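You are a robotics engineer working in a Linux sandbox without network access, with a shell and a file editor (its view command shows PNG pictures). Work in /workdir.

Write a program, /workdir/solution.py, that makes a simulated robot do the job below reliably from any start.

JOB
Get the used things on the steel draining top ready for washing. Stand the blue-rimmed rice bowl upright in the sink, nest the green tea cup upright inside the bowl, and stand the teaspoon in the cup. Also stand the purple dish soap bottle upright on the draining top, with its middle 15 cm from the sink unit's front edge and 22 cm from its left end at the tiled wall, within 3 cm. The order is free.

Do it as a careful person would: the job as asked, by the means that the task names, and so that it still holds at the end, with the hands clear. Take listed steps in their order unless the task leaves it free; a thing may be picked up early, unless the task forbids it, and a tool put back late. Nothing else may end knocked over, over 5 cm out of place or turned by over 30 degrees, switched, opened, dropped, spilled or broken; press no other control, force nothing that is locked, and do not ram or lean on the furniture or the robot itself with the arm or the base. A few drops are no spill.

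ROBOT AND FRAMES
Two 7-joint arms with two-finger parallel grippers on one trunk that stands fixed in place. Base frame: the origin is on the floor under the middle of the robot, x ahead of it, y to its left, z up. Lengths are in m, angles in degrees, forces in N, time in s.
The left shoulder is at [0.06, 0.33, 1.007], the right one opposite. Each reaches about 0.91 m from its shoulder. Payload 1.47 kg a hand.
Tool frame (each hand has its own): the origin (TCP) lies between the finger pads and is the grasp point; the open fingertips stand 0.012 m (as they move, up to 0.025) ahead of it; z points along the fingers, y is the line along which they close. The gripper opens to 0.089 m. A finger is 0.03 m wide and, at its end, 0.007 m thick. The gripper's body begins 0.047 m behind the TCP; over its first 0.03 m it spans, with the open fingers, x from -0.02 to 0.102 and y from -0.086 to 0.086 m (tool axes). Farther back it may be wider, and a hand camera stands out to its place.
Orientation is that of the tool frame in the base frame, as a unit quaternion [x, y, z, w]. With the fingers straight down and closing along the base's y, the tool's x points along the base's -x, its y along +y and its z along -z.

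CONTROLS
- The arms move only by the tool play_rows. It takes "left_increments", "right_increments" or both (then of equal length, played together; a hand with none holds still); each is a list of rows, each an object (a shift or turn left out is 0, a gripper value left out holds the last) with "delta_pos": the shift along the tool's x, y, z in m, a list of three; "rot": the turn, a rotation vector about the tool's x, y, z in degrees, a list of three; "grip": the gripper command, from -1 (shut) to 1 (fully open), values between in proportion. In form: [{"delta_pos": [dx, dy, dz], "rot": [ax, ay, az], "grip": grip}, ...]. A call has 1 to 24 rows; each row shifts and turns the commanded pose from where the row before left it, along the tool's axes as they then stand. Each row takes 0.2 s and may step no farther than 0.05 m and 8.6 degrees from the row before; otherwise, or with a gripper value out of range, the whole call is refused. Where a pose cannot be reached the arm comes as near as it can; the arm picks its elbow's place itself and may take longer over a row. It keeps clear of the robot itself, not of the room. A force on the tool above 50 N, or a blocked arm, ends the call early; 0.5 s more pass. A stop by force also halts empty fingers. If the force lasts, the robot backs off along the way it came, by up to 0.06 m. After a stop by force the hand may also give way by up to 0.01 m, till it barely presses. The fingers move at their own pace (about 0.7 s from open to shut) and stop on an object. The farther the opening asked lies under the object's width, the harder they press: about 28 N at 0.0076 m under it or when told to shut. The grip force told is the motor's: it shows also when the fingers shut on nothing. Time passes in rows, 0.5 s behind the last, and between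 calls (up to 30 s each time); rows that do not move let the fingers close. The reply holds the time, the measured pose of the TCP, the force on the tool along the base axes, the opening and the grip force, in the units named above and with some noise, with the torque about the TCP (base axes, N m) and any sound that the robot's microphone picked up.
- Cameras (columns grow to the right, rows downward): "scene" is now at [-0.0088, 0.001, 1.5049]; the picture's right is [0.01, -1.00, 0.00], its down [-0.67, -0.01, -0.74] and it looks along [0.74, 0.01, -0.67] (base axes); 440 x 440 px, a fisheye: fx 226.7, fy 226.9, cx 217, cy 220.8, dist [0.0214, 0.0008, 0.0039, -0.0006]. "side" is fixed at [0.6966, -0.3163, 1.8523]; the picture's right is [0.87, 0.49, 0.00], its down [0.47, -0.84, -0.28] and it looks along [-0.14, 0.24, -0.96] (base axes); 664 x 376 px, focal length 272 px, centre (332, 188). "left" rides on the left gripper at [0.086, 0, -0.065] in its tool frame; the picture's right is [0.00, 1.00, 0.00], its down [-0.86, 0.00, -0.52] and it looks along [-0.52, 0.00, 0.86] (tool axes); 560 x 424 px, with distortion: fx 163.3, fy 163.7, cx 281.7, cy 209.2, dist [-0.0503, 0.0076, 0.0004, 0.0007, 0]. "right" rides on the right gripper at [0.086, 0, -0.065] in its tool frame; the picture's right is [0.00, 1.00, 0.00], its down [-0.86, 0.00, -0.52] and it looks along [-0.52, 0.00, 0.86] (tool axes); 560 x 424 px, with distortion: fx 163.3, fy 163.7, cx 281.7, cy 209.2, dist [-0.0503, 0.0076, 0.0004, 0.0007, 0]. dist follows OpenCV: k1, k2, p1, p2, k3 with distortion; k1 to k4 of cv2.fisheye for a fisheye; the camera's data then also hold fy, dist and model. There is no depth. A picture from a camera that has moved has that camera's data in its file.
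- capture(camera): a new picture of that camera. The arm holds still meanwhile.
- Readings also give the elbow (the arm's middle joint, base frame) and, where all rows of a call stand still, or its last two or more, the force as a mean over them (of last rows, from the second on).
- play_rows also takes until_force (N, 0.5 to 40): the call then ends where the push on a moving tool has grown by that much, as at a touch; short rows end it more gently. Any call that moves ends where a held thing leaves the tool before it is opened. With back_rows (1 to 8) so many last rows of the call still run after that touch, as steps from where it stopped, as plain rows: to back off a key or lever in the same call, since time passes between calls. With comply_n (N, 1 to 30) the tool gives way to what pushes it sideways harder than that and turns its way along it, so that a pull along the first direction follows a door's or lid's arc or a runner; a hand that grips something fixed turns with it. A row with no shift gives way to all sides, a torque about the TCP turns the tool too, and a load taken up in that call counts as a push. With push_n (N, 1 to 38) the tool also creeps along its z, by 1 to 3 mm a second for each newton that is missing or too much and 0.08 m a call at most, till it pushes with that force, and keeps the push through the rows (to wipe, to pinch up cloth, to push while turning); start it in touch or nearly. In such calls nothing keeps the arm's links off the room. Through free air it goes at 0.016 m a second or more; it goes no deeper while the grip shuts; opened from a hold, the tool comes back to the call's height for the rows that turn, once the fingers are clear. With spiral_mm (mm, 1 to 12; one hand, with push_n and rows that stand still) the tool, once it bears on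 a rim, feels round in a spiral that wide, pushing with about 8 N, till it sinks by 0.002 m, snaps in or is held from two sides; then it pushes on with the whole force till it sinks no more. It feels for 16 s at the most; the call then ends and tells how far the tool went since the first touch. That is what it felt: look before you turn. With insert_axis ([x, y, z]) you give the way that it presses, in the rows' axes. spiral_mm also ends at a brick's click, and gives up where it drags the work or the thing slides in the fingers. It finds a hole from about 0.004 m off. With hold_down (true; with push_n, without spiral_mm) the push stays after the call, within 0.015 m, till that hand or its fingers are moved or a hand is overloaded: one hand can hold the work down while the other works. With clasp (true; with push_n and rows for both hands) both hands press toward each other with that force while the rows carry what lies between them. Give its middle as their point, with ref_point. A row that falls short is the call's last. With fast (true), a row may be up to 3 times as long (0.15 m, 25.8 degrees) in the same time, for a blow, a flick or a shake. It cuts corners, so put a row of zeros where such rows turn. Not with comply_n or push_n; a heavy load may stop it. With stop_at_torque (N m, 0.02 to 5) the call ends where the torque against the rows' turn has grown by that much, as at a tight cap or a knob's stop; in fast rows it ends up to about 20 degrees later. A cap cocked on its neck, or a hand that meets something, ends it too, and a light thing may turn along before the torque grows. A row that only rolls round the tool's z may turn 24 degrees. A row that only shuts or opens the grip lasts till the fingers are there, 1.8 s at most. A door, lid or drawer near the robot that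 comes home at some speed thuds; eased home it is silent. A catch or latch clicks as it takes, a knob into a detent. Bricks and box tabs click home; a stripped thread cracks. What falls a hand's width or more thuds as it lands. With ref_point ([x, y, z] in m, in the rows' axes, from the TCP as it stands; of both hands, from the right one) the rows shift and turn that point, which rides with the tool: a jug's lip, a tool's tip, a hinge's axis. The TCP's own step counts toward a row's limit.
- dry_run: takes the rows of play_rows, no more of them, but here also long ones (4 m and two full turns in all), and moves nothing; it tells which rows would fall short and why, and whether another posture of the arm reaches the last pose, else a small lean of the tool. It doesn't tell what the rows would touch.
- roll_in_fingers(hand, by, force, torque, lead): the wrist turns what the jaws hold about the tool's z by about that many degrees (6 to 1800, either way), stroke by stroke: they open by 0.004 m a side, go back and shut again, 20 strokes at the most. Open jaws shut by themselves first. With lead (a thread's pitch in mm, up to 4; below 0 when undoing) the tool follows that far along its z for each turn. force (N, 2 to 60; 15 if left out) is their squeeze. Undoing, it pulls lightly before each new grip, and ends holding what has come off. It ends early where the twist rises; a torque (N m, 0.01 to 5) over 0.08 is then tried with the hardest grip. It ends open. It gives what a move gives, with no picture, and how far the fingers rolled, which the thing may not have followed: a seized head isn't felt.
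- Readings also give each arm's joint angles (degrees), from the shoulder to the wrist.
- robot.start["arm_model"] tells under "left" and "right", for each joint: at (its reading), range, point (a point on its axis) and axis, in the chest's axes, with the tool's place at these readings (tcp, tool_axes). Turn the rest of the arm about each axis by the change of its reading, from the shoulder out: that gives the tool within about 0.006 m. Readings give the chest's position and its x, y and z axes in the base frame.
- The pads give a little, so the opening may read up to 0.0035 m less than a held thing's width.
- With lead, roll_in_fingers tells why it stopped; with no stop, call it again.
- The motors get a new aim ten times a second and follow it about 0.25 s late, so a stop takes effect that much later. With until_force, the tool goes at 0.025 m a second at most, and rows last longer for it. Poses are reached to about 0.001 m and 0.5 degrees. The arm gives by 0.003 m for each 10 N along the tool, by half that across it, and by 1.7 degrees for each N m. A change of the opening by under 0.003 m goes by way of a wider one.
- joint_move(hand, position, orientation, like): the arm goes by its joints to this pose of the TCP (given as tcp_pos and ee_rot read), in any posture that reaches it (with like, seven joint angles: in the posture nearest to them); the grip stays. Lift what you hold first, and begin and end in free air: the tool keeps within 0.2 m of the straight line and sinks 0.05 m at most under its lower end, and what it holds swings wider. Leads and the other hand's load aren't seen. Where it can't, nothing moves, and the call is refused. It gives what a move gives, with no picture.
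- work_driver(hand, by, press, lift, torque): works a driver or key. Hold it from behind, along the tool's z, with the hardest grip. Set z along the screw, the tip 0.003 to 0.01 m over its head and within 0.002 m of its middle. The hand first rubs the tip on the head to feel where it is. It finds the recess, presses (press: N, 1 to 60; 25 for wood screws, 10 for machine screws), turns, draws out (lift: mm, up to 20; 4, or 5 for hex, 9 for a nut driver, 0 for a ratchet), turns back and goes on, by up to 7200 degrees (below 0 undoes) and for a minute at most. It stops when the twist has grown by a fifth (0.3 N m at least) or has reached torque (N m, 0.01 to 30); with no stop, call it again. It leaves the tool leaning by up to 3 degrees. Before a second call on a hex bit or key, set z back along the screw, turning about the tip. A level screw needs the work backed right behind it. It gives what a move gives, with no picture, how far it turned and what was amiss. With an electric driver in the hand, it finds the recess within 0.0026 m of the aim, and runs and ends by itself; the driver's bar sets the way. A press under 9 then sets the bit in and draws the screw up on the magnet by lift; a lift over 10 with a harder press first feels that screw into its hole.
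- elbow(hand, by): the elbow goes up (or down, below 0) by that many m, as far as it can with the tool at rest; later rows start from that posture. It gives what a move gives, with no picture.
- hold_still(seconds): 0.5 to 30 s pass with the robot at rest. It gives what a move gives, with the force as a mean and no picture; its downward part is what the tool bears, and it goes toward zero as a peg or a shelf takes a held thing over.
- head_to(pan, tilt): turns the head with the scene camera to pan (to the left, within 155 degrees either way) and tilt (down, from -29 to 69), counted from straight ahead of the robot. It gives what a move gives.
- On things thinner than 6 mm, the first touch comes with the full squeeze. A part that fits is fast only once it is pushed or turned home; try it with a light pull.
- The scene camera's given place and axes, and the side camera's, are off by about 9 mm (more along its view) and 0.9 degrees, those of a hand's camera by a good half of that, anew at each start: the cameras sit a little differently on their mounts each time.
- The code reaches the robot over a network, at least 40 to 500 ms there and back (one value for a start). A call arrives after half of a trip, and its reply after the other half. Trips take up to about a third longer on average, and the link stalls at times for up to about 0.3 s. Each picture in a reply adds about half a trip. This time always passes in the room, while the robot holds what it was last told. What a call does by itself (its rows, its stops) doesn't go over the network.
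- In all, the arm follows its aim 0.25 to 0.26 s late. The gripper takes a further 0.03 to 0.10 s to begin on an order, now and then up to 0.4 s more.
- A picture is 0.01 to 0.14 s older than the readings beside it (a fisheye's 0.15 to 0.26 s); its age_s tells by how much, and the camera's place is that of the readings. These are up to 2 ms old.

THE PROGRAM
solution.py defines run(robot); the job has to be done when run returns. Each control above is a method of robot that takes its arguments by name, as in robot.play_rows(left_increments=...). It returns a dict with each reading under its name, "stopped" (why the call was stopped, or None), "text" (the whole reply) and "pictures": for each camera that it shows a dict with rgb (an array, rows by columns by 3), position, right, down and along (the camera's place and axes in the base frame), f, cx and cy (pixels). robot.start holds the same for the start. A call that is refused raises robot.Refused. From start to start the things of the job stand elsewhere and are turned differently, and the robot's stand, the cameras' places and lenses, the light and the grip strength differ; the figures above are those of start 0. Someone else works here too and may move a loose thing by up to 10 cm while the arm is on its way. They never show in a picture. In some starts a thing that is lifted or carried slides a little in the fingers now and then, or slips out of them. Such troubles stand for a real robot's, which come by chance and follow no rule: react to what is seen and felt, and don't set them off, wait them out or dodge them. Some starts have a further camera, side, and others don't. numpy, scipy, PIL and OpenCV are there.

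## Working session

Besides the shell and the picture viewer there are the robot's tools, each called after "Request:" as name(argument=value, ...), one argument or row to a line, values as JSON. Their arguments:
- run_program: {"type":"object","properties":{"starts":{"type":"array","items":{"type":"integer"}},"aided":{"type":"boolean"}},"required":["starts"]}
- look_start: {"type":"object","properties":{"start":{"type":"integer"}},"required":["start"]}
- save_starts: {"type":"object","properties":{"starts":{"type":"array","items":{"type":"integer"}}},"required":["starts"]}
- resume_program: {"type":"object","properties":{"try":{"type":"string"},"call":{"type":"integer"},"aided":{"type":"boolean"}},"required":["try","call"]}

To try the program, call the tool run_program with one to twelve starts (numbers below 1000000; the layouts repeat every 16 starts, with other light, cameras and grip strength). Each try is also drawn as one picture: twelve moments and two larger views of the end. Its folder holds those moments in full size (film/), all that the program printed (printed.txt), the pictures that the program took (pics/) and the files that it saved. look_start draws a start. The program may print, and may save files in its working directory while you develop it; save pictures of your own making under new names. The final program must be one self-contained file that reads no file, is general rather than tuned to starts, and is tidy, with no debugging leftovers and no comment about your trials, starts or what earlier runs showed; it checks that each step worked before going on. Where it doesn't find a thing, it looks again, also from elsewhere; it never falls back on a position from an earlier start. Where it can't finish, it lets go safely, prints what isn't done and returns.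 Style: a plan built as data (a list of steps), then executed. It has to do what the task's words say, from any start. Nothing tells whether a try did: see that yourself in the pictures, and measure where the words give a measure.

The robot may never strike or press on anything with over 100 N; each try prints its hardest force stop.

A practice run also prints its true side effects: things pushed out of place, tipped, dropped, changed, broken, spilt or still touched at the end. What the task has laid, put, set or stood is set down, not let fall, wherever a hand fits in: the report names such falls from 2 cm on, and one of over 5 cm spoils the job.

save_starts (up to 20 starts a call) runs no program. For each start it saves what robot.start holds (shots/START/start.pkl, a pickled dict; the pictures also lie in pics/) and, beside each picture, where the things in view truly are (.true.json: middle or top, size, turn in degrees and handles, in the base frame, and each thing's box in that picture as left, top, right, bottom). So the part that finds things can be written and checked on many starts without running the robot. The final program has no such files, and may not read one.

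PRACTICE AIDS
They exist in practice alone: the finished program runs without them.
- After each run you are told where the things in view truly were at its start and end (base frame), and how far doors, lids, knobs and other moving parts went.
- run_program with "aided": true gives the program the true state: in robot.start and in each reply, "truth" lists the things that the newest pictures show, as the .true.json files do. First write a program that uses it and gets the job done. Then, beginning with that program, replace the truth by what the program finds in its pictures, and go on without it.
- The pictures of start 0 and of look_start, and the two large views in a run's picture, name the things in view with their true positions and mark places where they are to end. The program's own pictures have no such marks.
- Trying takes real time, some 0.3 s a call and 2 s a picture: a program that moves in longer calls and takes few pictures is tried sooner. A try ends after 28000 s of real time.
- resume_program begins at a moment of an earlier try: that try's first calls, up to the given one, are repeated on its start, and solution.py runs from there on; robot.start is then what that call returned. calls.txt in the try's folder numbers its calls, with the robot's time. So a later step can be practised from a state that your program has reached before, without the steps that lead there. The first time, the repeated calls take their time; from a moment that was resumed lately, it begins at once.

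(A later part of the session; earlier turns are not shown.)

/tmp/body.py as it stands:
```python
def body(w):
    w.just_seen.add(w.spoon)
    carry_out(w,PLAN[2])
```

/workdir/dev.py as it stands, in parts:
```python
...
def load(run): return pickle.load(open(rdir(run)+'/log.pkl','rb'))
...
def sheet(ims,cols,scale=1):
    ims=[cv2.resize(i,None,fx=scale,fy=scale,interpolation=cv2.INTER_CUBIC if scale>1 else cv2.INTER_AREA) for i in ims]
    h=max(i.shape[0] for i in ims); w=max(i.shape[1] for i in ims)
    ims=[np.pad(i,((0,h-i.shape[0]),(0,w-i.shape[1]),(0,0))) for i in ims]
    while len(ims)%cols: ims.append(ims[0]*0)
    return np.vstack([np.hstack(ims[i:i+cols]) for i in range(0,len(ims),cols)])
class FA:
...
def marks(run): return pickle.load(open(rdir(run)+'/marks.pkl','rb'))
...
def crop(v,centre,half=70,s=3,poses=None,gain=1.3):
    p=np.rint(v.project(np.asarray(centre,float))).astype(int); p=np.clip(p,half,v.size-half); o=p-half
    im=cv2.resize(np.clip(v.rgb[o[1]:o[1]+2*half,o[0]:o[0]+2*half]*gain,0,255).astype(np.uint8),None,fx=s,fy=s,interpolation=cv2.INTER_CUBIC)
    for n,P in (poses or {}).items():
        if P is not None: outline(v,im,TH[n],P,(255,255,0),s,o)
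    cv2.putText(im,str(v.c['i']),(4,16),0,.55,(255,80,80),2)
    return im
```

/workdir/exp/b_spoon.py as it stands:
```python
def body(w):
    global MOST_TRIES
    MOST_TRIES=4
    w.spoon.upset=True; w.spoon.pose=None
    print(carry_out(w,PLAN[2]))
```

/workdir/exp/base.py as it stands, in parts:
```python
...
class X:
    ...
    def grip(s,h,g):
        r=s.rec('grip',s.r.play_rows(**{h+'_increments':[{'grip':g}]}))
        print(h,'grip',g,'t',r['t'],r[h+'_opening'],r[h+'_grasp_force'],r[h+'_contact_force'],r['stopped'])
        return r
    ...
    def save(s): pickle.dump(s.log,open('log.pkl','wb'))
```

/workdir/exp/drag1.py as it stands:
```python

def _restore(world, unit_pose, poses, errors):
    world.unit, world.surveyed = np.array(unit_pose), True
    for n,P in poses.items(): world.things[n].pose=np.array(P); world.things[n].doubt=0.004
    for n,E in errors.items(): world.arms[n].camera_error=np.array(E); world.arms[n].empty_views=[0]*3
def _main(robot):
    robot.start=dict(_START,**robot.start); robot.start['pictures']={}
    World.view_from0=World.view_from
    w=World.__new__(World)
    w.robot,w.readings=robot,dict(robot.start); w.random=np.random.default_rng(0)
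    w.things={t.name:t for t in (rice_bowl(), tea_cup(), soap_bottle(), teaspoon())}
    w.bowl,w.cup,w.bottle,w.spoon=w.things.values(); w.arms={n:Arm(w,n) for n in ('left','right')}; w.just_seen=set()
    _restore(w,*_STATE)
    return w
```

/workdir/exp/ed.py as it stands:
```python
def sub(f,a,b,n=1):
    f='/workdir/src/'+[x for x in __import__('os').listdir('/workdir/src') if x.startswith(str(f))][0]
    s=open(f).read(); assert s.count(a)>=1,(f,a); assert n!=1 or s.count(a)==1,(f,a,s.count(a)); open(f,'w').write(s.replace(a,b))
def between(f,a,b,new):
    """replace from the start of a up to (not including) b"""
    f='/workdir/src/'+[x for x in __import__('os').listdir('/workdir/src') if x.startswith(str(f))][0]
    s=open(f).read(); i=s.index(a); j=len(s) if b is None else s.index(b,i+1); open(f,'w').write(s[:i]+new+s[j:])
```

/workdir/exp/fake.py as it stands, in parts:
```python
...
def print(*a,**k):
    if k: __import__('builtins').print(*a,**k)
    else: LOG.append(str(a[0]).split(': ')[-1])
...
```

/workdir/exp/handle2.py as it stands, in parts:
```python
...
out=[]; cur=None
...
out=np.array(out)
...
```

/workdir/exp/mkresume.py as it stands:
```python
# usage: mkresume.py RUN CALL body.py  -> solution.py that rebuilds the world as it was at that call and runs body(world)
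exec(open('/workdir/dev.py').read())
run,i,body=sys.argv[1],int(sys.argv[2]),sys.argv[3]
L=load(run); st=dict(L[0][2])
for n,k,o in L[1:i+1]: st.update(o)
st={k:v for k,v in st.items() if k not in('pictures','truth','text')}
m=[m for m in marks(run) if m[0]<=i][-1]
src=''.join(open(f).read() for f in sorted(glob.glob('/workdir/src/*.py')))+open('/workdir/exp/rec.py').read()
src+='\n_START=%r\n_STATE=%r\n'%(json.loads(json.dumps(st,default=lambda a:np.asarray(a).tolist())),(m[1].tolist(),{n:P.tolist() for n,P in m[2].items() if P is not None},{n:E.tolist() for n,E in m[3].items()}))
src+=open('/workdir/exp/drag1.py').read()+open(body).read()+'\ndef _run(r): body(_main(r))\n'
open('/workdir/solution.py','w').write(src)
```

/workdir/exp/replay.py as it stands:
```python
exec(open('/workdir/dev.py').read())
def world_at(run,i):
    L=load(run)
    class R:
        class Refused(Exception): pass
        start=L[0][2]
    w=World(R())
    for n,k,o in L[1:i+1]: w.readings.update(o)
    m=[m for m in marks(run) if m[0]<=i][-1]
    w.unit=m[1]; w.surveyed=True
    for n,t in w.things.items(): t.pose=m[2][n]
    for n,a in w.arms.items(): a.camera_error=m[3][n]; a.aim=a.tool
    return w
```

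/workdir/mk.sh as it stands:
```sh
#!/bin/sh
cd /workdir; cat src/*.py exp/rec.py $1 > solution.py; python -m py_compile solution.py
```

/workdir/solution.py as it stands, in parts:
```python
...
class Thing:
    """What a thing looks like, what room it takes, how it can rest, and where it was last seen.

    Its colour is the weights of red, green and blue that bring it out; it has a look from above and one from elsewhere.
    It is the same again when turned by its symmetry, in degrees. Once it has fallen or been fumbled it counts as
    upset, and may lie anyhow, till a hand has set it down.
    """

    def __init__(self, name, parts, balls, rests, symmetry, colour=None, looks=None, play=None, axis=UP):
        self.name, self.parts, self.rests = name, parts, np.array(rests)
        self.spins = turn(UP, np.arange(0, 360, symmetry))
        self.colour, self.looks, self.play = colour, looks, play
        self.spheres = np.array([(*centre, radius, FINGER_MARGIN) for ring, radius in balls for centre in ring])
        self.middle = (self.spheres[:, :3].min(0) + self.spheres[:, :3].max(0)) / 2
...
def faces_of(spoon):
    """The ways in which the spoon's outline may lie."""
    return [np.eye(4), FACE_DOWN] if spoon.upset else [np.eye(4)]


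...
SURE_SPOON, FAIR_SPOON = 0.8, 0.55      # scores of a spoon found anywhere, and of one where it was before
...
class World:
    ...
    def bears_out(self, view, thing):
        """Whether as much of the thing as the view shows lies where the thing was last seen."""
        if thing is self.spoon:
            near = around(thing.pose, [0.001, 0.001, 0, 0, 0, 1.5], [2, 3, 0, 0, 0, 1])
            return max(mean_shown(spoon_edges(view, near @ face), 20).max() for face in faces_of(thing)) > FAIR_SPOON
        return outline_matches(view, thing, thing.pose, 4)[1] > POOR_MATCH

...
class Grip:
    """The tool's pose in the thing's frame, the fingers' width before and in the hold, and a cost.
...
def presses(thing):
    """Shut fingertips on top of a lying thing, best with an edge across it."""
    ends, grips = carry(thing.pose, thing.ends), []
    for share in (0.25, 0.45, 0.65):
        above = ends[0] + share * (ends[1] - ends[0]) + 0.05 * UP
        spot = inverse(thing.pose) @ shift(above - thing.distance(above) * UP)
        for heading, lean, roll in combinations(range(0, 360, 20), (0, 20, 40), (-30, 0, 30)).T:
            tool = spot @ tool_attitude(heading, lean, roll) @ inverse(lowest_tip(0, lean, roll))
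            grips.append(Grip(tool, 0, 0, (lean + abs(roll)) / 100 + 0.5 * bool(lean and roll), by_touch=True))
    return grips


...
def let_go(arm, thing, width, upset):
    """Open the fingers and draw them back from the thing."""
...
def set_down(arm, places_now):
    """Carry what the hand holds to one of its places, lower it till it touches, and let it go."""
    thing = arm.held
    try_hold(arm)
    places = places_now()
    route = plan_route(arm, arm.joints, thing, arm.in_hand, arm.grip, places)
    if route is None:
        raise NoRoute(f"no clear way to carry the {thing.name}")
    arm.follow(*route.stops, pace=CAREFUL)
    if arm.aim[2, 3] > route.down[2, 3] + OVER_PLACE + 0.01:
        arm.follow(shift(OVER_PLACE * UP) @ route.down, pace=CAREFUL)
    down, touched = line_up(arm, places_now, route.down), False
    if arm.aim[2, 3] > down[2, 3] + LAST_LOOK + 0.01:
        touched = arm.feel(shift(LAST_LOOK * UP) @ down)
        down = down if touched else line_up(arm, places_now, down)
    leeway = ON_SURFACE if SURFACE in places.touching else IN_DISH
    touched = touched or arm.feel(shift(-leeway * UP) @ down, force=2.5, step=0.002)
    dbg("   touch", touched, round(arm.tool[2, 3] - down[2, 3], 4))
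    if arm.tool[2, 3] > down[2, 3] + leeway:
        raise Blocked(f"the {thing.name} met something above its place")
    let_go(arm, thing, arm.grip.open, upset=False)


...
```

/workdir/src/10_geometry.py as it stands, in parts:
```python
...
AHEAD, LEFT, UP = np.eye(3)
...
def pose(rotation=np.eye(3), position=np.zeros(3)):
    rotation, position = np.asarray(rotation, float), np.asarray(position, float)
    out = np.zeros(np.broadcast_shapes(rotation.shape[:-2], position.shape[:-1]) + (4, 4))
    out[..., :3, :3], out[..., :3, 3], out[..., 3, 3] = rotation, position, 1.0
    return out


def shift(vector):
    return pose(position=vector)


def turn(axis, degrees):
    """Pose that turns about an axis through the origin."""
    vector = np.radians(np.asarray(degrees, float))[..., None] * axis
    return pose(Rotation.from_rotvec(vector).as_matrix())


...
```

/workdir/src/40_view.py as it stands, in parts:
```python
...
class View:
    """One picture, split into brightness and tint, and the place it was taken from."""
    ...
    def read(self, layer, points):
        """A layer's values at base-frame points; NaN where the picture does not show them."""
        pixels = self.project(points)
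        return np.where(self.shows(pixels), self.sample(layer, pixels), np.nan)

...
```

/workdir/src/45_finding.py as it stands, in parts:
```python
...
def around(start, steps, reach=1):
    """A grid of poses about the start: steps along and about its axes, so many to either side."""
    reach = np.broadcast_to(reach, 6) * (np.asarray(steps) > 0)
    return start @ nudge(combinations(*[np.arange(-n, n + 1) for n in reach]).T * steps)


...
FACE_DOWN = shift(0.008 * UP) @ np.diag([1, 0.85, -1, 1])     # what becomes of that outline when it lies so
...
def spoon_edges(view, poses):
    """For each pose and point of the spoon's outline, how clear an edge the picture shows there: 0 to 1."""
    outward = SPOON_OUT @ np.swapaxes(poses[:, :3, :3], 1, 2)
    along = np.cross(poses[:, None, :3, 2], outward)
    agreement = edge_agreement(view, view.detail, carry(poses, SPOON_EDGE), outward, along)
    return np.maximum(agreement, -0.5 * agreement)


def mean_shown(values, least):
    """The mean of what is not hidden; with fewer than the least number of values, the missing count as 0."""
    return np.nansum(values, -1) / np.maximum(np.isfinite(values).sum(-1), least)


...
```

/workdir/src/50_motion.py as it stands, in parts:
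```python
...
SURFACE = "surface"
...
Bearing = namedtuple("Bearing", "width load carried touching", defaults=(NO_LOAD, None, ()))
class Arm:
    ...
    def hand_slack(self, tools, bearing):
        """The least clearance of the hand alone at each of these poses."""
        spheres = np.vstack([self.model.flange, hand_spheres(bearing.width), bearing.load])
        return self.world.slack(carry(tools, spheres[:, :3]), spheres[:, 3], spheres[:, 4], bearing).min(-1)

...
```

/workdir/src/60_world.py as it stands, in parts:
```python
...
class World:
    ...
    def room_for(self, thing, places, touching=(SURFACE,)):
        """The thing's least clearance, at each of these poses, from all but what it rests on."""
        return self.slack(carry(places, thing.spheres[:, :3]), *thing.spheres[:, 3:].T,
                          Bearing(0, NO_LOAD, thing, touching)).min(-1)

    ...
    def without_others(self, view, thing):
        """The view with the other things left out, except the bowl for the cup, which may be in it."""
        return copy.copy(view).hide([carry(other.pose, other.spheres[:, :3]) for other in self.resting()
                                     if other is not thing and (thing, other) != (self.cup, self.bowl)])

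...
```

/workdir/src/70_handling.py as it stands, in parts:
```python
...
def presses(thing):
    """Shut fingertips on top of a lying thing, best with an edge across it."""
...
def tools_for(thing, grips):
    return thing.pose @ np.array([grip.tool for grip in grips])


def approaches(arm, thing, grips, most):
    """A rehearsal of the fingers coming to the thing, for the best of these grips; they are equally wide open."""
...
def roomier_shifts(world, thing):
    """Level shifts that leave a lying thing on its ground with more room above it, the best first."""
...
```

Request:
resume_program(
  try="025_start6",
  call=196,
  aided=true,
)

```text
start 6: the program ran to its end; ended at 540 s after 34 calls; force stops 0; side effects: bench spoon was dropped, not set down; bench cup was dropped, not set down; picture: runs/027_start6/film.png
truly, at the start (base frame, m): used rice bowl middle [0.418, 0.184, 0.831], turned -87.0 degrees; sink bowl top [0.59, -0.146, 0.64], turned -90.0 degrees; tea cup middle [0.578, 0.197, 0.839], turned 66.0 degrees; teaspoon middle [0.438, 0.298, 0.802], turned 19.0 degrees; dish soap bottle middle [0.784, -0.461, 0.894], turned -55.0 degrees; draining top top [0.55, 0.32, 0.8], turned -90.0 degrees; heater outlet lever middle [0.652, -0.124, 0.94], turned to 0.0 degrees (shut 0.0, open 70.0); heater ignition button middle [0.738, 0.05, 1.093], slid to -0.0 (shut 0.0, open 0.005); heater outlet hose middle [0.711, -0.022, 0.988], turned to 0.0 degrees (shut 0.0, open 40.0); heater temperature dial middle [0.753, 0.05, 1.093], turned to 100.0 degrees (shut 0.0, open 200.0); net sponge middle [0.514, -0.472, 1.163], turned -85.0 degrees
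truly, at the end (base frame, m): used rice bowl middle [0.515, -0.103, 0.671], turned -44.0 degrees; sink bowl top [0.59, -0.146, 0.64], turned -90.0 degrees; tea cup middle [0.515, -0.105, 0.687], turned 88.0 degrees; teaspoon middle [0.501, -0.142, 0.643], turned 135.0 degrees; dish soap bottle middle [0.784, -0.461, 0.894], turned -55.0 degrees; draining top top [0.55, 0.32, 0.8], turned -90.0 degrees; drain basket middle [0.638, -0.148, 0.588], turned -70.0 degrees; cold tap spout middle [0.771, -0.235, 0.922], turned to 0.0 degrees (shut 0.0, open 100.0); heater outlet hose middle [0.711, -0.022, 0.988], turned to 0.0 degrees (shut 0.0, open 40.0); net sponge middle [0.514, -0.472, 1.163], turned -85.0 degrees; cold tap handle middle [0.845, -0.185, 1.042], turned to 0.0 degrees (shut 0.0, open 150.0); heater water valve middle [0.845, -0.131, 1.049], turned to 180.0 degrees (shut 0.0, open 180.0)
truly, parts that move: heater outlet lever turns from 0 (shut) to 70 (open) degrees: 0 at the start, 0 to 0 on the way, 0 at the end; heater ignition button slides from 0 (shut) to 5 (open) mm: -0 at the start, -0 to -0 on the way, -0 at the end; heater outlet hose turns from 0 (shut) to 40 (open) degrees: 0 at the start, 0 to 0 on the way, 0 at the end; heater temperature dial turns from 0 (shut) to 200 (open) degrees: 100 at the start, 100 to 100 on the way, 100 at the end; cold tap spout turns from 0 (shut) to 100 (open) degrees: 0 at the start, 0 to 0 on the way, 0 at the end; sink unit middle door turns from 0 (shut) to 95 (open) degrees: 0 at the start, 0 to 0 on the way, 0 at the end; heater gas cock turns from 0 (shut) to 90 (open) degrees: 90 at the start, 90 to 90 on the way, 90 at the end; spare gas cock turns from 0 (shut) to 90 (open) degrees: 0 at the start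, 0 to 0 on the way, 0 at the end
stand the spoon in the cup: no clear way to take the spoon
stand the spoon in the cup: no clear way to take the spoon
stand the spoon in the cup: no clear way to take the spoon
stand the spoon in the cup: no clear way to take the spoon
False
```

```bash
cd /workdir && cut -c1-170 runs/027_start6/dbg.txt | head -40; cat > /tmp/c.py <<'E'
exec(open('/workdir/exp/replay.py').read())
w=world_at('25_6',196)
w.spoon.pose=shift([0.501,-0.141,0.64])@turn(UP,135); w.spoon.upset=True
th=w.spoon
print('shifts',[np.round(m[:2,3],3).tolist() for m in roomier_shifts(w,th)])
print('room',w.room_for(th,th.pose[None]))
for a in w.arms.values():
    g=presses(th); T=tools_for(th,g)
    s=a.hand_slack(T,Bearing(0,touching=[SURFACE,'spoon']))
    print(a.name,(s>0).sum(),len(s),s.reshape(3,-1).max(1))
    print(len(approaches(a,th,g,60).index))
E
python /tmp/c.py
```

```text
[  3  451.3] study spoon False 3.9s
[  3  451.3]       bowl [0.5144, -0.1019, 0.64] h-108 t0 d4.0 err [-0.6, 1.1, -0.5] true yaw -44.0 tilt 0
[  3  451.3]       cup [0.5144, -0.1048, 0.648] h60 t0 d4.0 err [-0.6, 0.2, 0.0] true yaw 88.0 tilt 0
[  3  451.3]       bottle [0.7847, -0.4578, 0.8] h133 t0 d4.0 err [0.7, 3.2, 0.5] true yaw -55.0 tilt 0
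[  6  460.8] study spoon False 3.5s
[ 10  470.3] study spoon False 3.6s
[ 13  478.1] study spoon True 3.6s
[ 13  478.1]       spoon [0.5008, -0.1407, 0.64] h133 t0 d6.6 err [-0.2, 1.3, -0.0] true yaw 135.0 tilt 180
[ 13  478.1] plan_pick left spoon 0.0s None
[ 13  478.1] plan_pick left spoon 0.0s None
[ 13  478.1] draw_out ok False
[ 15  487.6] plan_pick right spoon 0.0s None
[ 15  487.6] plan_pick right spoon 0.0s None
[ 15  487.6] draw_out ok False
[ 18  492.8] study spoon True 3.8s
[ 18  492.8]       spoon [0.5011, -0.141, 0.64] h133 t0 d6.1 err [0.1, 1.0, 0.0] true yaw 135.0 tilt 180
[ 18  492.8] plan_pick left spoon 0.0s None
[ 18  492.8] plan_pick left spoon 0.0s None
[ 18  492.8] draw_out ok False
[ 20  502.4] plan_pick right spoon 0.0s None
[ 20  502.4] plan_pick right spoon 0.0s None
[ 20  502.4] draw_out ok False
[ 24  509.3] study spoon True 3.7s
[ 24  509.3]       spoon [0.5008, -0.1407, 0.64] h134 t0 d6.1 err [-0.2, 1.3, 0.0] true yaw 135.0 tilt 180
[ 24  509.3] plan_pick left spoon 0.0s None
[ 24  509.3] plan_pick left spoon 0.0s None
[ 24  509.3] draw_out ok False
[ 26  519.4] plan_pick right spoon 0.0s None
[ 26  519.4] plan_pick right spoon 0.0s None
[ 26  519.4] draw_out ok False
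[ 30  526.2] study spoon True 3.8s
[ 30  526.2]       spoon [0.5015, -0.1407, 0.64] h134 t0 d6.1 err [0.5, 1.3, 0.0] true yaw 135.0 tilt 180
[ 30  526.2] plan_pick left spoon 0.0s None
[ 30  526.2] plan_pick left spoon 0.0s None
[ 30  526.2] draw_out ok False
[ 31  534.1] plan_pick right spoon 0.0s None
[ 31  534.1] plan_pick right spoon 0.0s None
[ 31  534.1] draw_out ok False
[ 34  539.2] study spoon True 0.4s
[ 34  539.2]       spoon [0.5015, -0.1407, 0.64] h133 t0 d6.1 err [0.5, 1.3, 0.0] true yaw 135.0 tilt 180
shifts [[-0.0, -0.07], [-0.0, -0.1], [-0.0, -0.04]]
room [-0.0041]
left 1 486 [ 0.0003 -0.0117 -0.0119]
0
right 1 486 [ 0.0003 -0.0117 -0.0119]
62
```

```bash
cd /workdir && python - <<'E'
exec(open('exp/ed.py').read())
sub(70,'''    """Shut fingertips on top of a lying thing, best with an edge across it."""''','''    """Shut fingertips on top of a lying thing, best with an edge across it and not at its ends."""''')
sub(70,'''    for share in (0.25, 0.45, 0.65):''','''    for share, extra in ((0.08, 1.5), (0.25, 0), (0.45, 0), (0.65, 0), (0.85, 1.5)):''')
sub(70,'''            grips.append(Grip(tool, 0, 0, (lean + abs(roll)) / 100 + 0.5 * bool(lean and roll), by_touch=True))''','''            cost = extra + (lean + abs(roll)) / 100 + 0.5 * bool(lean and roll)
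            grips.append(Grip(tool, 0, 0, cost, by_touch=True))''')
E
sed -i 's/reshape(3,-1)/reshape(5,-1)/' /tmp/c.py; python /tmp/c.py;  python exp/mkresume.py 25_6 196 exp/b_spoon.py && python -m py_compile solution.py
```

```text
shifts [[-0.0, -0.07], [-0.0, -0.1], [-0.0, -0.04]]
room [-0.0041]
left 48 810 [ 0.0173  0.0003 -0.0117 -0.0119 -0.0103]
4
right 48 810 [ 0.0173  0.0003 -0.0117 -0.0119 -0.0102]
78
```

Request:
resume_program(
  try="025_start6",
  call=196,
  aided=true,
)

```text
start 6: the program ran to its end; ended at 691 s after 88 calls; force stops 0; side effects: bench cup was dropped, not set down; picture: runs/028_start6/film.png
truly, at the start (base frame, m): used rice bowl middle [0.418, 0.184, 0.831], turned -87.0 degrees; sink bowl top [0.59, -0.146, 0.64], turned -90.0 degrees; tea cup middle [0.578, 0.197, 0.839], turned 66.0 degrees; teaspoon middle [0.438, 0.298, 0.802], turned 19.0 degrees; dish soap bottle middle [0.784, -0.461, 0.894], turned -55.0 degrees; draining top top [0.55, 0.32, 0.8], turned -90.0 degrees; heater outlet lever middle [0.652, -0.124, 0.94], turned to 0.0 degrees (shut 0.0, open 70.0); heater ignition button middle [0.738, 0.05, 1.093], slid to -0.0 (shut 0.0, open 0.005); heater outlet hose middle [0.711, -0.022, 0.988], turned to 0.0 degrees (shut 0.0, open 40.0); heater temperature dial middle [0.753, 0.05, 1.093], turned to 100.0 degrees (shut 0.0, open 200.0); net sponge middle [0.514, -0.472, 1.163], turned -85.0 degrees
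truly, at the end (base frame, m): used rice bowl middle [0.515, -0.103, 0.671], turned -44.0 degrees; sink bowl top [0.59, -0.146, 0.64], turned -90.0 degrees; tea cup middle [0.515, -0.105, 0.687], turned 88.0 degrees; teaspoon middle [0.435, 0.248, 0.803], turned 90.0 degrees; dish soap bottle middle [0.784, -0.461, 0.894], turned -55.0 degrees; draining top top [0.55, 0.32, 0.8], turned -90.0 degrees; heater outlet hose middle [0.711, -0.022, 0.988], turned to 0.0 degrees (shut 0.0, open 40.0); heater ignition button middle [0.738, 0.05, 1.093], slid to -0.0 (shut 0.0, open 0.005); heater temperature dial middle [0.753, 0.05, 1.093], turned to 100.0 degrees (shut 0.0, open 200.0); net sponge middle [0.514, -0.472, 1.163], turned -85.0 degrees; drain lid middle [0.738, 0.418, 0.813], turned -65.0 degrees; heater gas cock middle [0.8, 0.42, 1.007], turned to 90.0 degrees (shut 0.0, open 90.0)
truly, parts that move: heater outlet lever turns from 0 (shut) to 70 (open) degrees: 0 at the start, 0 to 0 on the way, 0 at the end; heater ignition button slides from 0 (shut) to 5 (open) mm: -0 at the start, -0 to -0 on the way, -0 at the end; heater outlet hose turns from 0 (shut) to 40 (open) degrees: 0 at the start, 0 to 0 on the way, 0 at the end; heater temperature dial turns from 0 (shut) to 200 (open) degrees: 100 at the start, 100 to 100 on the way, 100 at the end; cold tap spout turns from 0 (shut) to 100 (open) degrees: 0 at the start, 0 to 0 on the way, 0 at the end; sink unit middle door turns from 0 (shut) to 95 (open) degrees: 0 at the start, 0 to 0 on the way, 0 at the end; heater gas cock turns from 0 (shut) to 90 (open) degrees: 90 at the start, 90 to 90 on the way, 90 at the end; spare gas cock turns from 0 (shut) to 90 (open) degrees: 0 at the start, 0 to 0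 on the way, 0 at the end
stand the spoon in the cup: the spoon is not to be seen where it was
stand the spoon in the cup: the spoon is not to be seen where it was
False
```

```bash
cd /workdir && cp final_v13.py solution.py && grep -v "bottle\|cup \[\|bowl \[" runs/028_start6/dbg.txt | cut -c1-170 | head -80
```

```text
[  3  451.3] study spoon False 5.3s
[  6  461.9] study spoon False 4.3s
[ 10  472.2] study spoon False 4.0s
[ 13  480.5] study spoon True 4.6s
[ 13  480.5]       spoon [0.5011, -0.1398, 0.64] h134 t0 d6.6 err [0.1, 2.2, -0.0] true yaw 135.0 tilt 180
[ 13  480.5] plan_pick left spoon 0.0s None
[ 13  480.5] plan_pick left spoon 0.0s None
[ 13  480.5] draw_out ok False
[ 15  492.1] plan_pick right spoon 0.0s None
[ 15  492.1] plan_pick right spoon 0.0s None
[ 16  494.2] width [0.0] -> 0.0001 22.8 [0.3, 0.1, 0.2]
[ 20  500.3] study spoon False 4.6s
[ 20  500.3] draw_out TROUBLE Moved the spoon is not to be seen where it was
[ 26  517.7] study spoon True 4.4s
[ 26  517.7]       spoon [0.5008, -0.1409, 0.64] h134 t0 d6.1 err [-0.2, 1.1, 0.0] true yaw 135.0 tilt 180
[ 26  517.7] plan_pick left spoon 0.0s None
[ 26  517.7] plan_pick left spoon 0.0s None
[ 26  517.7] draw_out ok False
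[ 28  528.8] plan_pick right spoon 0.0s None
[ 28  528.8] plan_pick right spoon 0.0s None
[ 29  530.4] width [0.0] -> 0.0001 22.5 [0.6, 0.7, 0.5]
[ 33  536.4] study spoon False 4.0s
[ 34  545.4] feel False left [0.2, -0.7, 0.9] [0.1, 0.8, -1.0]
[ 35  548.5] feel True left [-0.7, 0.4, -2.2] [0.3, 0.1, 0.5]
[ 37  554.8] width [0.0, 0.0] -> 0.0001 22.5 [-0.4, 1.9, 6.4]
[ 38  556.6] draw_out ok True
[ 44  568.3] study spoon True 5.0s
[ 44  568.3]       spoon [0.5018, -0.2031, 0.64] h132 t0 d5.4 err [-0.2, 1.9, 0.0] true yaw 133.0 tilt 180
[ 44  568.3] plan_pick left spoon 1.2s None
[ 44  568.3] plan_pick left spoon 4.8s ('grip 0.94 all 2.92 w 0.008', '[0.5321, -0.2357, 0.6675] h-47 t168', [38.0, 61.0, 19.0, 68.0, -24.0, 42.0, 15.0])
[ 45  581.8] width [0.024] -> 0.024 0.0 [-1.0, 0.6, 0.6]
[ 48  585.8] study spoon True 4.4s
[ 48  585.8]       spoon [0.5028, -0.2049, 0.64] h132 t0 d4.2 err [0.8, 0.1, 0.0] true yaw 133.0 tilt 180
[ 50  596.5] feel False left [0.9, 0.0, 0.6] [-0.2, -0.3, 0.9]
[ 51  598.8] feel True left [0.5, 0.0, -5.3] [0.3, 0.1, 0.6]
[ 52  600.6] width [0.012, 0.0] -> 0.0096 27.5 [-0.1, -0.2, -0.5]
[ 52  600.6] pick_up ok None
[ 55  603.4] study None False 0.3s
[ 55  603.4]       spoon [0.5015, -0.2047, 0.6486] h133 t3 dinf err [-0.6, -0.5, -3.4] true yaw 133.0 tilt 180
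[ 55  603.4] hold spoon 0.59 open 0.0096 in grip [-2.0, -0.5, 0.4] [-0.1, -3.0, -0.5]
[ 61  618.1] study None False 0.4s
[ 61  618.1]       spoon [0.4331, 0.248, 0.8196] h90 t1 dinf err [-0.9, 1.1, -3.4] true yaw 90.0 tilt 178
[ 61  618.1] hold spoon 0.74 open 0.0096 in grip [-2.9, -0.5, 0.1] [-0.1, -4.0, -0.5]
[ 63  624.5] feel True left [-2.2, -0.6, -24.5] [-0.5, 0.5, 0.3]
[ 63  624.5]    touch True -0.0005
[ 64  626.3] width [0.0176, 0.024] -> 0.0239 0.1 [-0.3, 0.0, 0.2]
[ 65  628.0] set_down ok None
[ 68  631.3] study spoon False 3.6s
[ 68  631.3]       spoon [0.4337, 0.2484, 0.7995] h90 t0 dinf err [-1.3, 0.4, -0.5] true yaw 90.0 tilt 180
[ 72  641.7] study spoon False 4.1s
[ 76  652.6] study spoon True 4.6s
[ 76  652.6]       spoon [0.4323, 0.2393, 0.8] h92 t0 d5.6 err [-2.7, -8.7, 0.0] true yaw 90.0 tilt 180
[ 76  652.6] plan_pick left spoon 3.7s ('grip 0.08 all 1.68 w 0.008', '[0.4336, 0.2099, 0.8285] h92 t160', [1.0, 0.0, 29.0, 129.0, -19.0, 63.0, 133.0])
[ 77  662.7] width [0.024] -> 0.0239 0.1 [0.4, 0.5, -0.4]
[ 81  670.3] study spoon False 3.8s
[ 81  670.3] pick_up TROUBLE Moved the spoon is not to be seen where it was
[ 84  677.7] study spoon False 3.9s
[ 88  689.7] study spoon True 3.8s
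[ 88  689.7]       spoon [0.4337, 0.2419, 0.8] h88 t0 d6.1 err [-1.3, -6.1, 0.0] true yaw 90.0 tilt 180
[ 88  689.7] ===== stand the spoon in the cup False
[ 88  689.7] END
```

```bash
cd /workdir && python - <<'E'
exec(open('exp/ed.py').read())
sub(70,'''    let_go(arm, thing, arm.grip.open, upset=False)''','''    let_go(arm, thing, arm.grip.open, upset=thing.upset and thing is arm.world.spoon)''')
sub(25,'''    upset, and may lie anyhow, till a hand has set it down.''','''    upset, and may lie anyhow, till a hand has set it down; the spoon may even then lie face down.''')
E
sed -i 's/MOST_TRIES=4/MOST_TRIES=8/' exp/b_spoon.py; python exp/mkresume.py 25_6 196 exp/b_spoon.py && python -m py_compile solution.py
```

```text
(no output)
```

Request:
resume_program(
  try="025_start6",
  call=196,
  aided=true,
)

```text
start 6: the program ran to its end; ended at 766 s after 119 calls; force stops 0; side effects: bench spoon was dropped, not set down; bench cup was dropped, not set down; picture: runs/029_start6/film.png
truly, at the start (base frame, m): used rice bowl middle [0.418, 0.184, 0.831], turned -87.0 degrees; sink bowl top [0.59, -0.146, 0.64], turned -90.0 degrees; tea cup middle [0.578, 0.197, 0.839], turned 66.0 degrees; teaspoon middle [0.438, 0.298, 0.802], turned 19.0 degrees; dish soap bottle middle [0.784, -0.461, 0.894], turned -55.0 degrees; draining top top [0.55, 0.32, 0.8], turned -90.0 degrees; heater outlet lever middle [0.652, -0.124, 0.94], turned to 0.0 degrees (shut 0.0, open 70.0); heater ignition button middle [0.738, 0.05, 1.093], slid to -0.0 (shut 0.0, open 0.005); heater outlet hose middle [0.711, -0.022, 0.988], turned to 0.0 degrees (shut 0.0, open 40.0); heater temperature dial middle [0.753, 0.05, 1.093], turned to 100.0 degrees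 (shut 0.0, open 200.0); net sponge middle [0.514, -0.472, 1.163], turned -85.0 degrees
truly, at the end (base frame, m): used rice bowl middle [0.515, -0.103, 0.671], turned -44.0 degrees; sink bowl top [0.59, -0.146, 0.64], turned -90.0 degrees; tea cup middle [0.515, -0.105, 0.687], turned 88.0 degrees; teaspoon middle [0.501, -0.142, 0.643], turned 135.0 degrees; dish soap bottle middle [0.784, -0.461, 0.894], turned -55.0 degrees; draining top top [0.55, 0.32, 0.8], turned -90.0 degrees; drain basket middle [0.638, -0.148, 0.588], turned -70.0 degrees; cold tap spout middle [0.771, -0.235, 0.922], turned to 0.0 degrees (shut 0.0, open 100.0); heater outlet hose middle [0.711, -0.022, 0.988], turned to 0.0 degrees (shut 0.0, open 40.0); net sponge middle [0.514, -0.472, 1.163], turned -85.0 degrees; cold tap handle middle [0.845, -0.185, 1.042], turned to 0.0 degrees (shut 0.0, open 150.0); heater water valve middle [0.845, -0.131, 1.049], turned to 180.0 degrees (shut 0.0, open 180.0)
truly, parts that move: heater outlet lever turns from 0 (shut) to 70 (open) degrees: 0 at the start, 0 to 0 on the way, 0 at the end; heater ignition button slides from 0 (shut) to 5 (open) mm: -0 at the start, -0 to -0 on the way, -0 at the end; heater outlet hose turns from 0 (shut) to 40 (open) degrees: 0 at the start, 0 to 0 on the way, 0 at the end; heater temperature dial turns from 0 (shut) to 200 (open) degrees: 100 at the start, 100 to 100 on the way, 100 at the end; cold tap spout turns from 0 (shut) to 100 (open) degrees: 0 at the start, 0 to 0 on the way, 0 at the end; sink unit middle door turns from 0 (shut) to 95 (open) degrees: 0 at the start, 0 to 0 on the way, 0 at the end; heater gas cock turns from 0 (shut) to 90 (open) degrees: 90 at the start, 90 to 90 on the way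, 90 at the end; spare gas cock turns from 0 (shut) to 90 (open) degrees: 0 at the start, 0 to 0 on the way, 0 at the end
stand the spoon in the cup: the spoon is not to be seen where it was
stand the spoon in the cup: the spoon is not to be seen where it was
stand the spoon in the cup: the spoon is not to be seen where it was
stand the spoon in the cup: the spoon is not to be seen where it was
stand the spoon in the cup: the spoon is not to be seen where it was
stand the spoon in the cup: the spoon is not to be seen where it was
stand the spoon in the cup: the spoon is not to be seen where it was
stand the spoon in the cup: the spoon is not to be seen where it was
False
```

```bash
cd /workdir && cp final_v13.py solution.py; grep -v "bottle\|cup \[\|bowl \[" runs/029_start6/dbg.txt | cut -c1-170 | tail -42
```

```text
[ 65  623.0] plan_pick left spoon 0.0s None
[ 65  623.0] plan_pick left spoon 0.0s None
[ 65  623.0] draw_out ok False
[ 68  634.8] plan_pick right spoon 0.0s None
[ 68  634.8] plan_pick right spoon 0.0s None
[ 69  636.4] width [0.0] -> 0.0 23.0 [-0.3, -0.6, -0.4]
[ 73  642.4] study spoon False 4.5s
[ 73  642.4] draw_out TROUBLE Moved the spoon is not to be seen where it was
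[ 80  661.7] study spoon True 0.5s
[ 80  661.7]       spoon [0.5011, -0.1405, 0.64] h134 t0 d6.1 err [0.1, 1.5, 0.0] true yaw 135.0 tilt 180
[ 80  661.7] plan_pick left spoon 0.0s None
[ 80  661.7] plan_pick left spoon 0.0s None
[ 80  661.7] draw_out ok False
[ 82  668.2] plan_pick right spoon 0.0s None
[ 82  668.2] plan_pick right spoon 0.0s None
[ 83  669.8] width [0.0] -> 0.0 22.6 [-0.5, 0.3, -0.8]
[ 87  675.8] study spoon False 4.9s
[ 87  675.8] draw_out TROUBLE Moved the spoon is not to be seen where it was
[ 93  693.5] study spoon True 4.9s
[ 93  693.5]       spoon [0.5011, -0.1412, 0.64] h133 t0 d6.1 err [0.1, 0.8, 0.0] true yaw 135.0 tilt 180
[ 93  693.5] plan_pick left spoon 0.0s None
[ 93  693.5] plan_pick left spoon 0.0s None
[ 93  693.5] draw_out ok False
[ 95  705.1] plan_pick right spoon 0.0s None
[ 95  705.1] plan_pick right spoon 0.0s None
[ 96  706.6] width [0.0] -> 0.0 22.6 [0.0, -0.5, -0.6]
[100  712.6] study spoon False 4.1s
[100  712.6] draw_out TROUBLE Moved the spoon is not to be seen where it was
[106  729.4] study spoon True 4.6s
[106  729.4]       spoon [0.5011, -0.1412, 0.64] h133 t0 d6.1 err [0.1, 0.8, 0.0] true yaw 135.0 tilt 180
[106  729.4] plan_pick left spoon 0.0s None
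[106  729.4] plan_pick left spoon 0.0s None
[106  729.4] draw_out ok False
[108  740.7] plan_pick right spoon 0.0s None
[108  740.7] plan_pick right spoon 0.0s None
[109  742.1] width [0.0] -> 0.0 22.7 [0.3, -1.2, -0.2]
[113  748.1] study spoon False 4.8s
[113  748.1] draw_out TROUBLE Moved the spoon is not to be seen where it was
[119  764.7] study spoon True 5.4s
[119  764.7]       spoon [0.5011, -0.1405, 0.64] h133 t0 d6.1 err [0.1, 1.5, 0.0] true yaw 135.0 tilt 180
[119  764.7] ===== stand the spoon in the cup False
[119  764.7] END
```

```bash
cd /workdir && cat > /tmp/d.py <<'E'
exec(open('/workdir/exp/replay.py').read())
def resumed(run,base,at):
    L=load(run); M=marks(run); L0=load(base); st=dict(L0[0][2]); out={}
    for n,k,o in L0[1:at+1]: st.update(o)
    for i,(n,k,o) in enumerate(L[1:],1):
        if n=='capture':
            a=FA(k['camera']); a.st=dict(st); a.camera_error=M[0][3][a.name]
            v=View(o['pictures'][a.name],a); v.rgb=o['pictures'][a.name]['rgb']; v.c={'i':i}; out[i]=v
        else: st.update(o)
    return out
P=shift([0.5011,-0.1412,0.64])@turn(UP,133); ims=[]
w=world_at('25_6',196); w.spoon.pose=P; w.spoon.upset=True
for run,idx in (('29_6',(73,87,100,113)),('28_6',(20,33))):
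    V=resumed(run,'25_6',196)
    for i in idx:
        v=V[i]; ims.append(crop(v,P[:3,3],70,3,{'spoon':P@FACE_DOWN}))
        near = around(P, [0.001, 0.001, 0, 0, 0, 1.5], [2, 3, 0, 0, 0, 1])
        for vv in (v,w.without_others(v,w.spoon)):
            e=spoon_edges(vv,near@FACE_DOWN); s=mean_shown(e,20); print(i,round(float(s.max()),2),np.isfinite(e[s.argmax()]).sum(),end=' | ')
        print()
save('t',sheet(ims,3))
E
python /tmp/d.py
```

```text
73 0.31 60 | 73 0.57 25 | 
87 0.43 60 | 87 0.65 32 | 
100 0.43 60 | 100 0.65 34 | 
113 0.43 60 | 113 0.65 34 | 
20 0.35 60 | 20 0.62 25 | 
33 0.65 44 | 33 0.94 24 | 
```

View /workdir/pics/t.png

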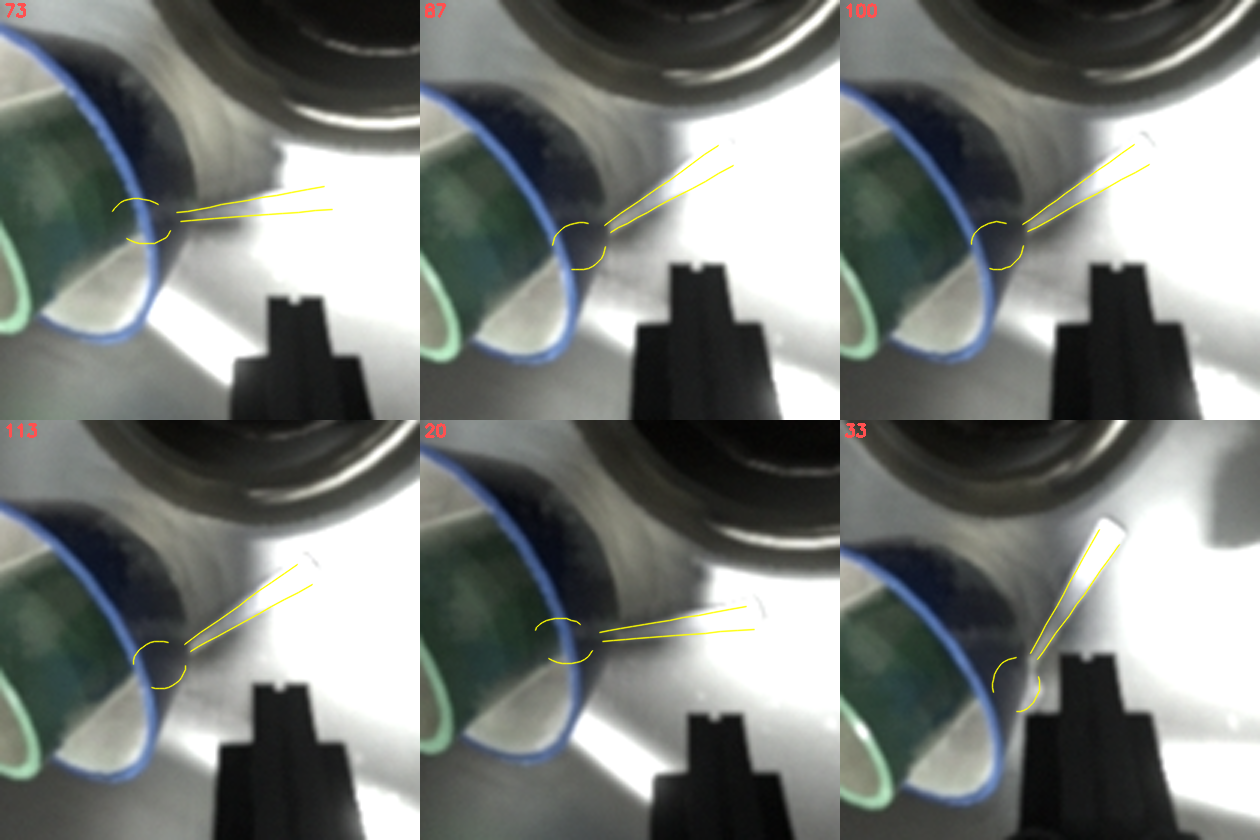

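```bash
cd /workdir && python - <<'E'
exec(open('exp/ed.py').read())
sub(60,'''            near = around(thing.pose, [0.001, 0.001, 0, 0, 0, 1.5], [2, 3, 0, 0, 0, 1])
            return max(mean_shown(spoon_edges(view, near @ face), 20).max() for face in faces_of(thing)) > FAIR_SPOON''','''            near = around(thing.pose, [0.001, 0.001, 0, 0, 0, 1.5], [2, 3, 0, 0, 0, 1])
            edges = spoon_edges(self.without_others(view, thing), np.vstack([near @ face for face in faces_of(thing)]))
            return mean_shown(edges, 20).max() > FAIR_SPOON''')
E
python exp/mkresume.py 25_6 196 exp/b_spoon.py && python -m py_compile solution.py; awk 'length>120' src/*.py
```

```text
(no output)
```

Request:
resume_program(
  try="025_start6",
  call=196,
  aided=true,
)

```text
start 6: the program ran to its end; ended at 706 s after 97 calls; force stops 0; side effects: bench spoon was dropped, not set down; bench cup was dropped, not set down; picture: runs/030_start6/film.png
truly, at the start (base frame, m): used rice bowl middle [0.418, 0.184, 0.831], turned -87.0 degrees; sink bowl top [0.59, -0.146, 0.64], turned -90.0 degrees; tea cup middle [0.578, 0.197, 0.839], turned 66.0 degrees; teaspoon middle [0.438, 0.298, 0.802], turned 19.0 degrees; dish soap bottle middle [0.784, -0.461, 0.894], turned -55.0 degrees; draining top top [0.55, 0.32, 0.8], turned -90.0 degrees; heater outlet lever middle [0.652, -0.124, 0.94], turned to 0.0 degrees (shut 0.0, open 70.0); heater ignition button middle [0.738, 0.05, 1.093], slid to -0.0 (shut 0.0, open 0.005); heater outlet hose middle [0.711, -0.022, 0.988], turned to 0.0 degrees (shut 0.0, open 40.0); heater temperature dial middle [0.753, 0.05, 1.093], turned to 100.0 degrees (shut 0.0, open 200.0); net sponge middle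 [0.514, -0.472, 1.163], turned -85.0 degrees
truly, at the end (base frame, m): used rice bowl middle [0.515, -0.103, 0.671], turned -44.0 degrees; sink bowl top [0.59, -0.146, 0.64], turned -90.0 degrees; tea cup middle [0.515, -0.105, 0.687], turned 88.0 degrees; teaspoon middle [0.506, -0.119, 0.713], turned 62.0 degrees; dish soap bottle middle [0.784, -0.461, 0.894], turned -55.0 degrees; draining top top [0.55, 0.32, 0.8], turned -90.0 degrees; heater outlet hose middle [0.711, -0.022, 0.988], turned to 0.0 degrees (shut 0.0, open 40.0); drain basket middle [0.638, -0.148, 0.588], turned -70.0 degrees; cold tap spout middle [0.771, -0.235, 0.922], turned to 0.0 degrees (shut 0.0, open 100.0); net sponge middle [0.514, -0.472, 1.163], turned -85.0 degrees; heater ignition button middle [0.738, 0.05, 1.093], slid to -0.0 (shut 0.0, open 0.005); heater temperature dial middle [0.753, 0.05, 1.093], turned to 100.0 degrees (shut 0.0, open 200.0); heater water valve middle [0.845, -0.131, 1.049], turned to 180.0 degrees (shut 0.0, open 180.0); cold tap handle middle [0.845, -0.185, 1.042], turned to 0.0 degrees (shut 0.0, open 150.0)
truly, parts that move: heater outlet lever turns from 0 (shut) to 70 (open) degrees: 0 at the start, 0 to 0 on the way, 0 at the end; heater ignition button slides from 0 (shut) to 5 (open) mm: -0 at the start, -0 to -0 on the way, -0 at the end; heater outlet hose turns from 0 (shut) to 40 (open) degrees: 0 at the start, 0 to 0 on the way, 0 at the end; heater temperature dial turns from 0 (shut) to 200 (open) degrees: 100 at the start, 100 to 100 on the way, 100 at the end; cold tap spout turns from 0 (shut) to 100 (open) degrees: 0 at the start, 0 to 0 on the way, 0 at the end; sink unit middle door turns from 0 (shut) to 95 (open) degrees: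 0 at the start, 0 to 0 on the way, 0 at the end; heater gas cock turns from 0 (shut) to 90 (open) degrees: 90 at the start, 90 to 90 on the way, 90 at the end; spare gas cock turns from 0 (shut) to 90 (open) degrees: 0 at the start, 0 to 0 on the way, 0 at the end
stand the spoon in the cup: the spoon is not to be seen where it was
True
```

```bash
cd /workdir && cp final_v13.py solution.py; grep -v "bottle\|cup \[\|bowl \[" runs/030_start6/dbg.txt | cut -c1-170 | tail -32
```

```text
[ 55  594.2] plan_pick left spoon 3.5s ('grip 0.08 all 1.72 w 0.008', '[0.4297, 0.2148, 0.8285] h89 t160', [11.0, -2.0, 18.0, 131.0, -19.0, 62.0, 129.0])
[ 56  603.7] width [0.024] -> 0.024 0.1 [0.1, -0.5, -0.3]
[ 61  612.9] study spoon False 5.6s
[ 61  612.9] pick_up TROUBLE Moved the spoon is not to be seen where it was
[ 64  622.2] study spoon False 4.8s
[ 68  635.0] study spoon True 0.5s
[ 68  635.0] plan_pick left spoon 5.6s ('grip 0.08 all 1.65 w 0.008', '[0.4296, 0.2097, 0.8291] h89 t150', [2.0, 6.0, 34.0, 125.0, -29.0, 72.0, 141.0])
[ 69  643.0] width [0.024] -> 0.024 0.0 [0.9, 0.2, 0.6]
[ 73  650.1] study spoon True 4.3s
[ 73  650.1]       spoon [0.4306, 0.2402, 0.8] h89 t0 d3.7 err [-0.4, -3.8, 0.0] true yaw 89.0 tilt 180
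[ 75  660.6] feel False left [0.6, 0.6, 0.3] [-0.5, -0.1, 0.2]
[ 76  663.0] feel True left [-0.3, 0.3, -5.4] [-0.5, -0.7, 0.3]
[ 77  664.8] width [0.012, 0.0] -> 0.0097 27.8 [-0.2, 0.2, -0.1]
[ 77  664.8] pick_up ok None
[ 80  667.7] study None False 0.4s
[ 80  667.7]       spoon [0.4296, 0.2426, 0.8057] h89 t6 dinf err [-1.3, -2.1, -6.3] true yaw 89.0 tilt 180
[ 80  667.7] hold spoon 0.79 open 0.0097 in grip [-5.7, -0.1, 2.1] [-1.1, -5.5, -0.0]
[ 86  681.8] study None False 0.2s
[ 86  681.8]       spoon [0.5011, -0.1294, 0.8084] h59 t70 dinf err [-3.5, -4.9, 1.4] true yaw 60.0 tilt 113
[ 86  681.8] hold spoon 0.62 open 0.0093 in grip [-1.2, -0.2, 3.0] [-0.7, -8.0, 0.3]
[ 88  690.0] feel False left [-1.3, -1.4, 0.4] [-0.8, 0.4, -0.7]
[ 90  691.5] study None False 0.3s
[ 90  691.5]       spoon [0.5028, -0.1263, 0.7294] h60 t68 dinf err [-2.8, -4.9, 0.5] true yaw 61.0 tilt 115
[ 90  691.5] hold spoon 0.48 open 0.0093 in grip [-1.2, -0.2, 3.0] [-0.7, -8.0, 0.3]
[ 92  697.3] feel True left [-0.8, -1.1, -9.3] [1.1, 0.9, -0.8]
[ 92  697.3]    touch True -0.0007
[ 93  699.0] width [0.0173, 0.024] -> 0.0239 0.0 [-0.4, -0.5, -0.4]
[ 94  700.9] set_down ok None
[ 97  704.7] study spoon True 0.3s
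[ 97  704.7]       spoon [0.4978, -0.1338, 0.7176] h60 t74 d4.3 err [-6.7, -12.3, 5.4] true yaw 62.0 tilt 120
[ 97  704.7] ===== stand the spoon in the cup True
[ 97  704.7] END
```

```bash
cd /workdir && rm -rf src_v14b && cp -r src src_v14b && ./mk.sh && grep -c "_DROP" solution.py; python -m pyflakes solution.py 2>/dev/null | head
```

```text
0
```

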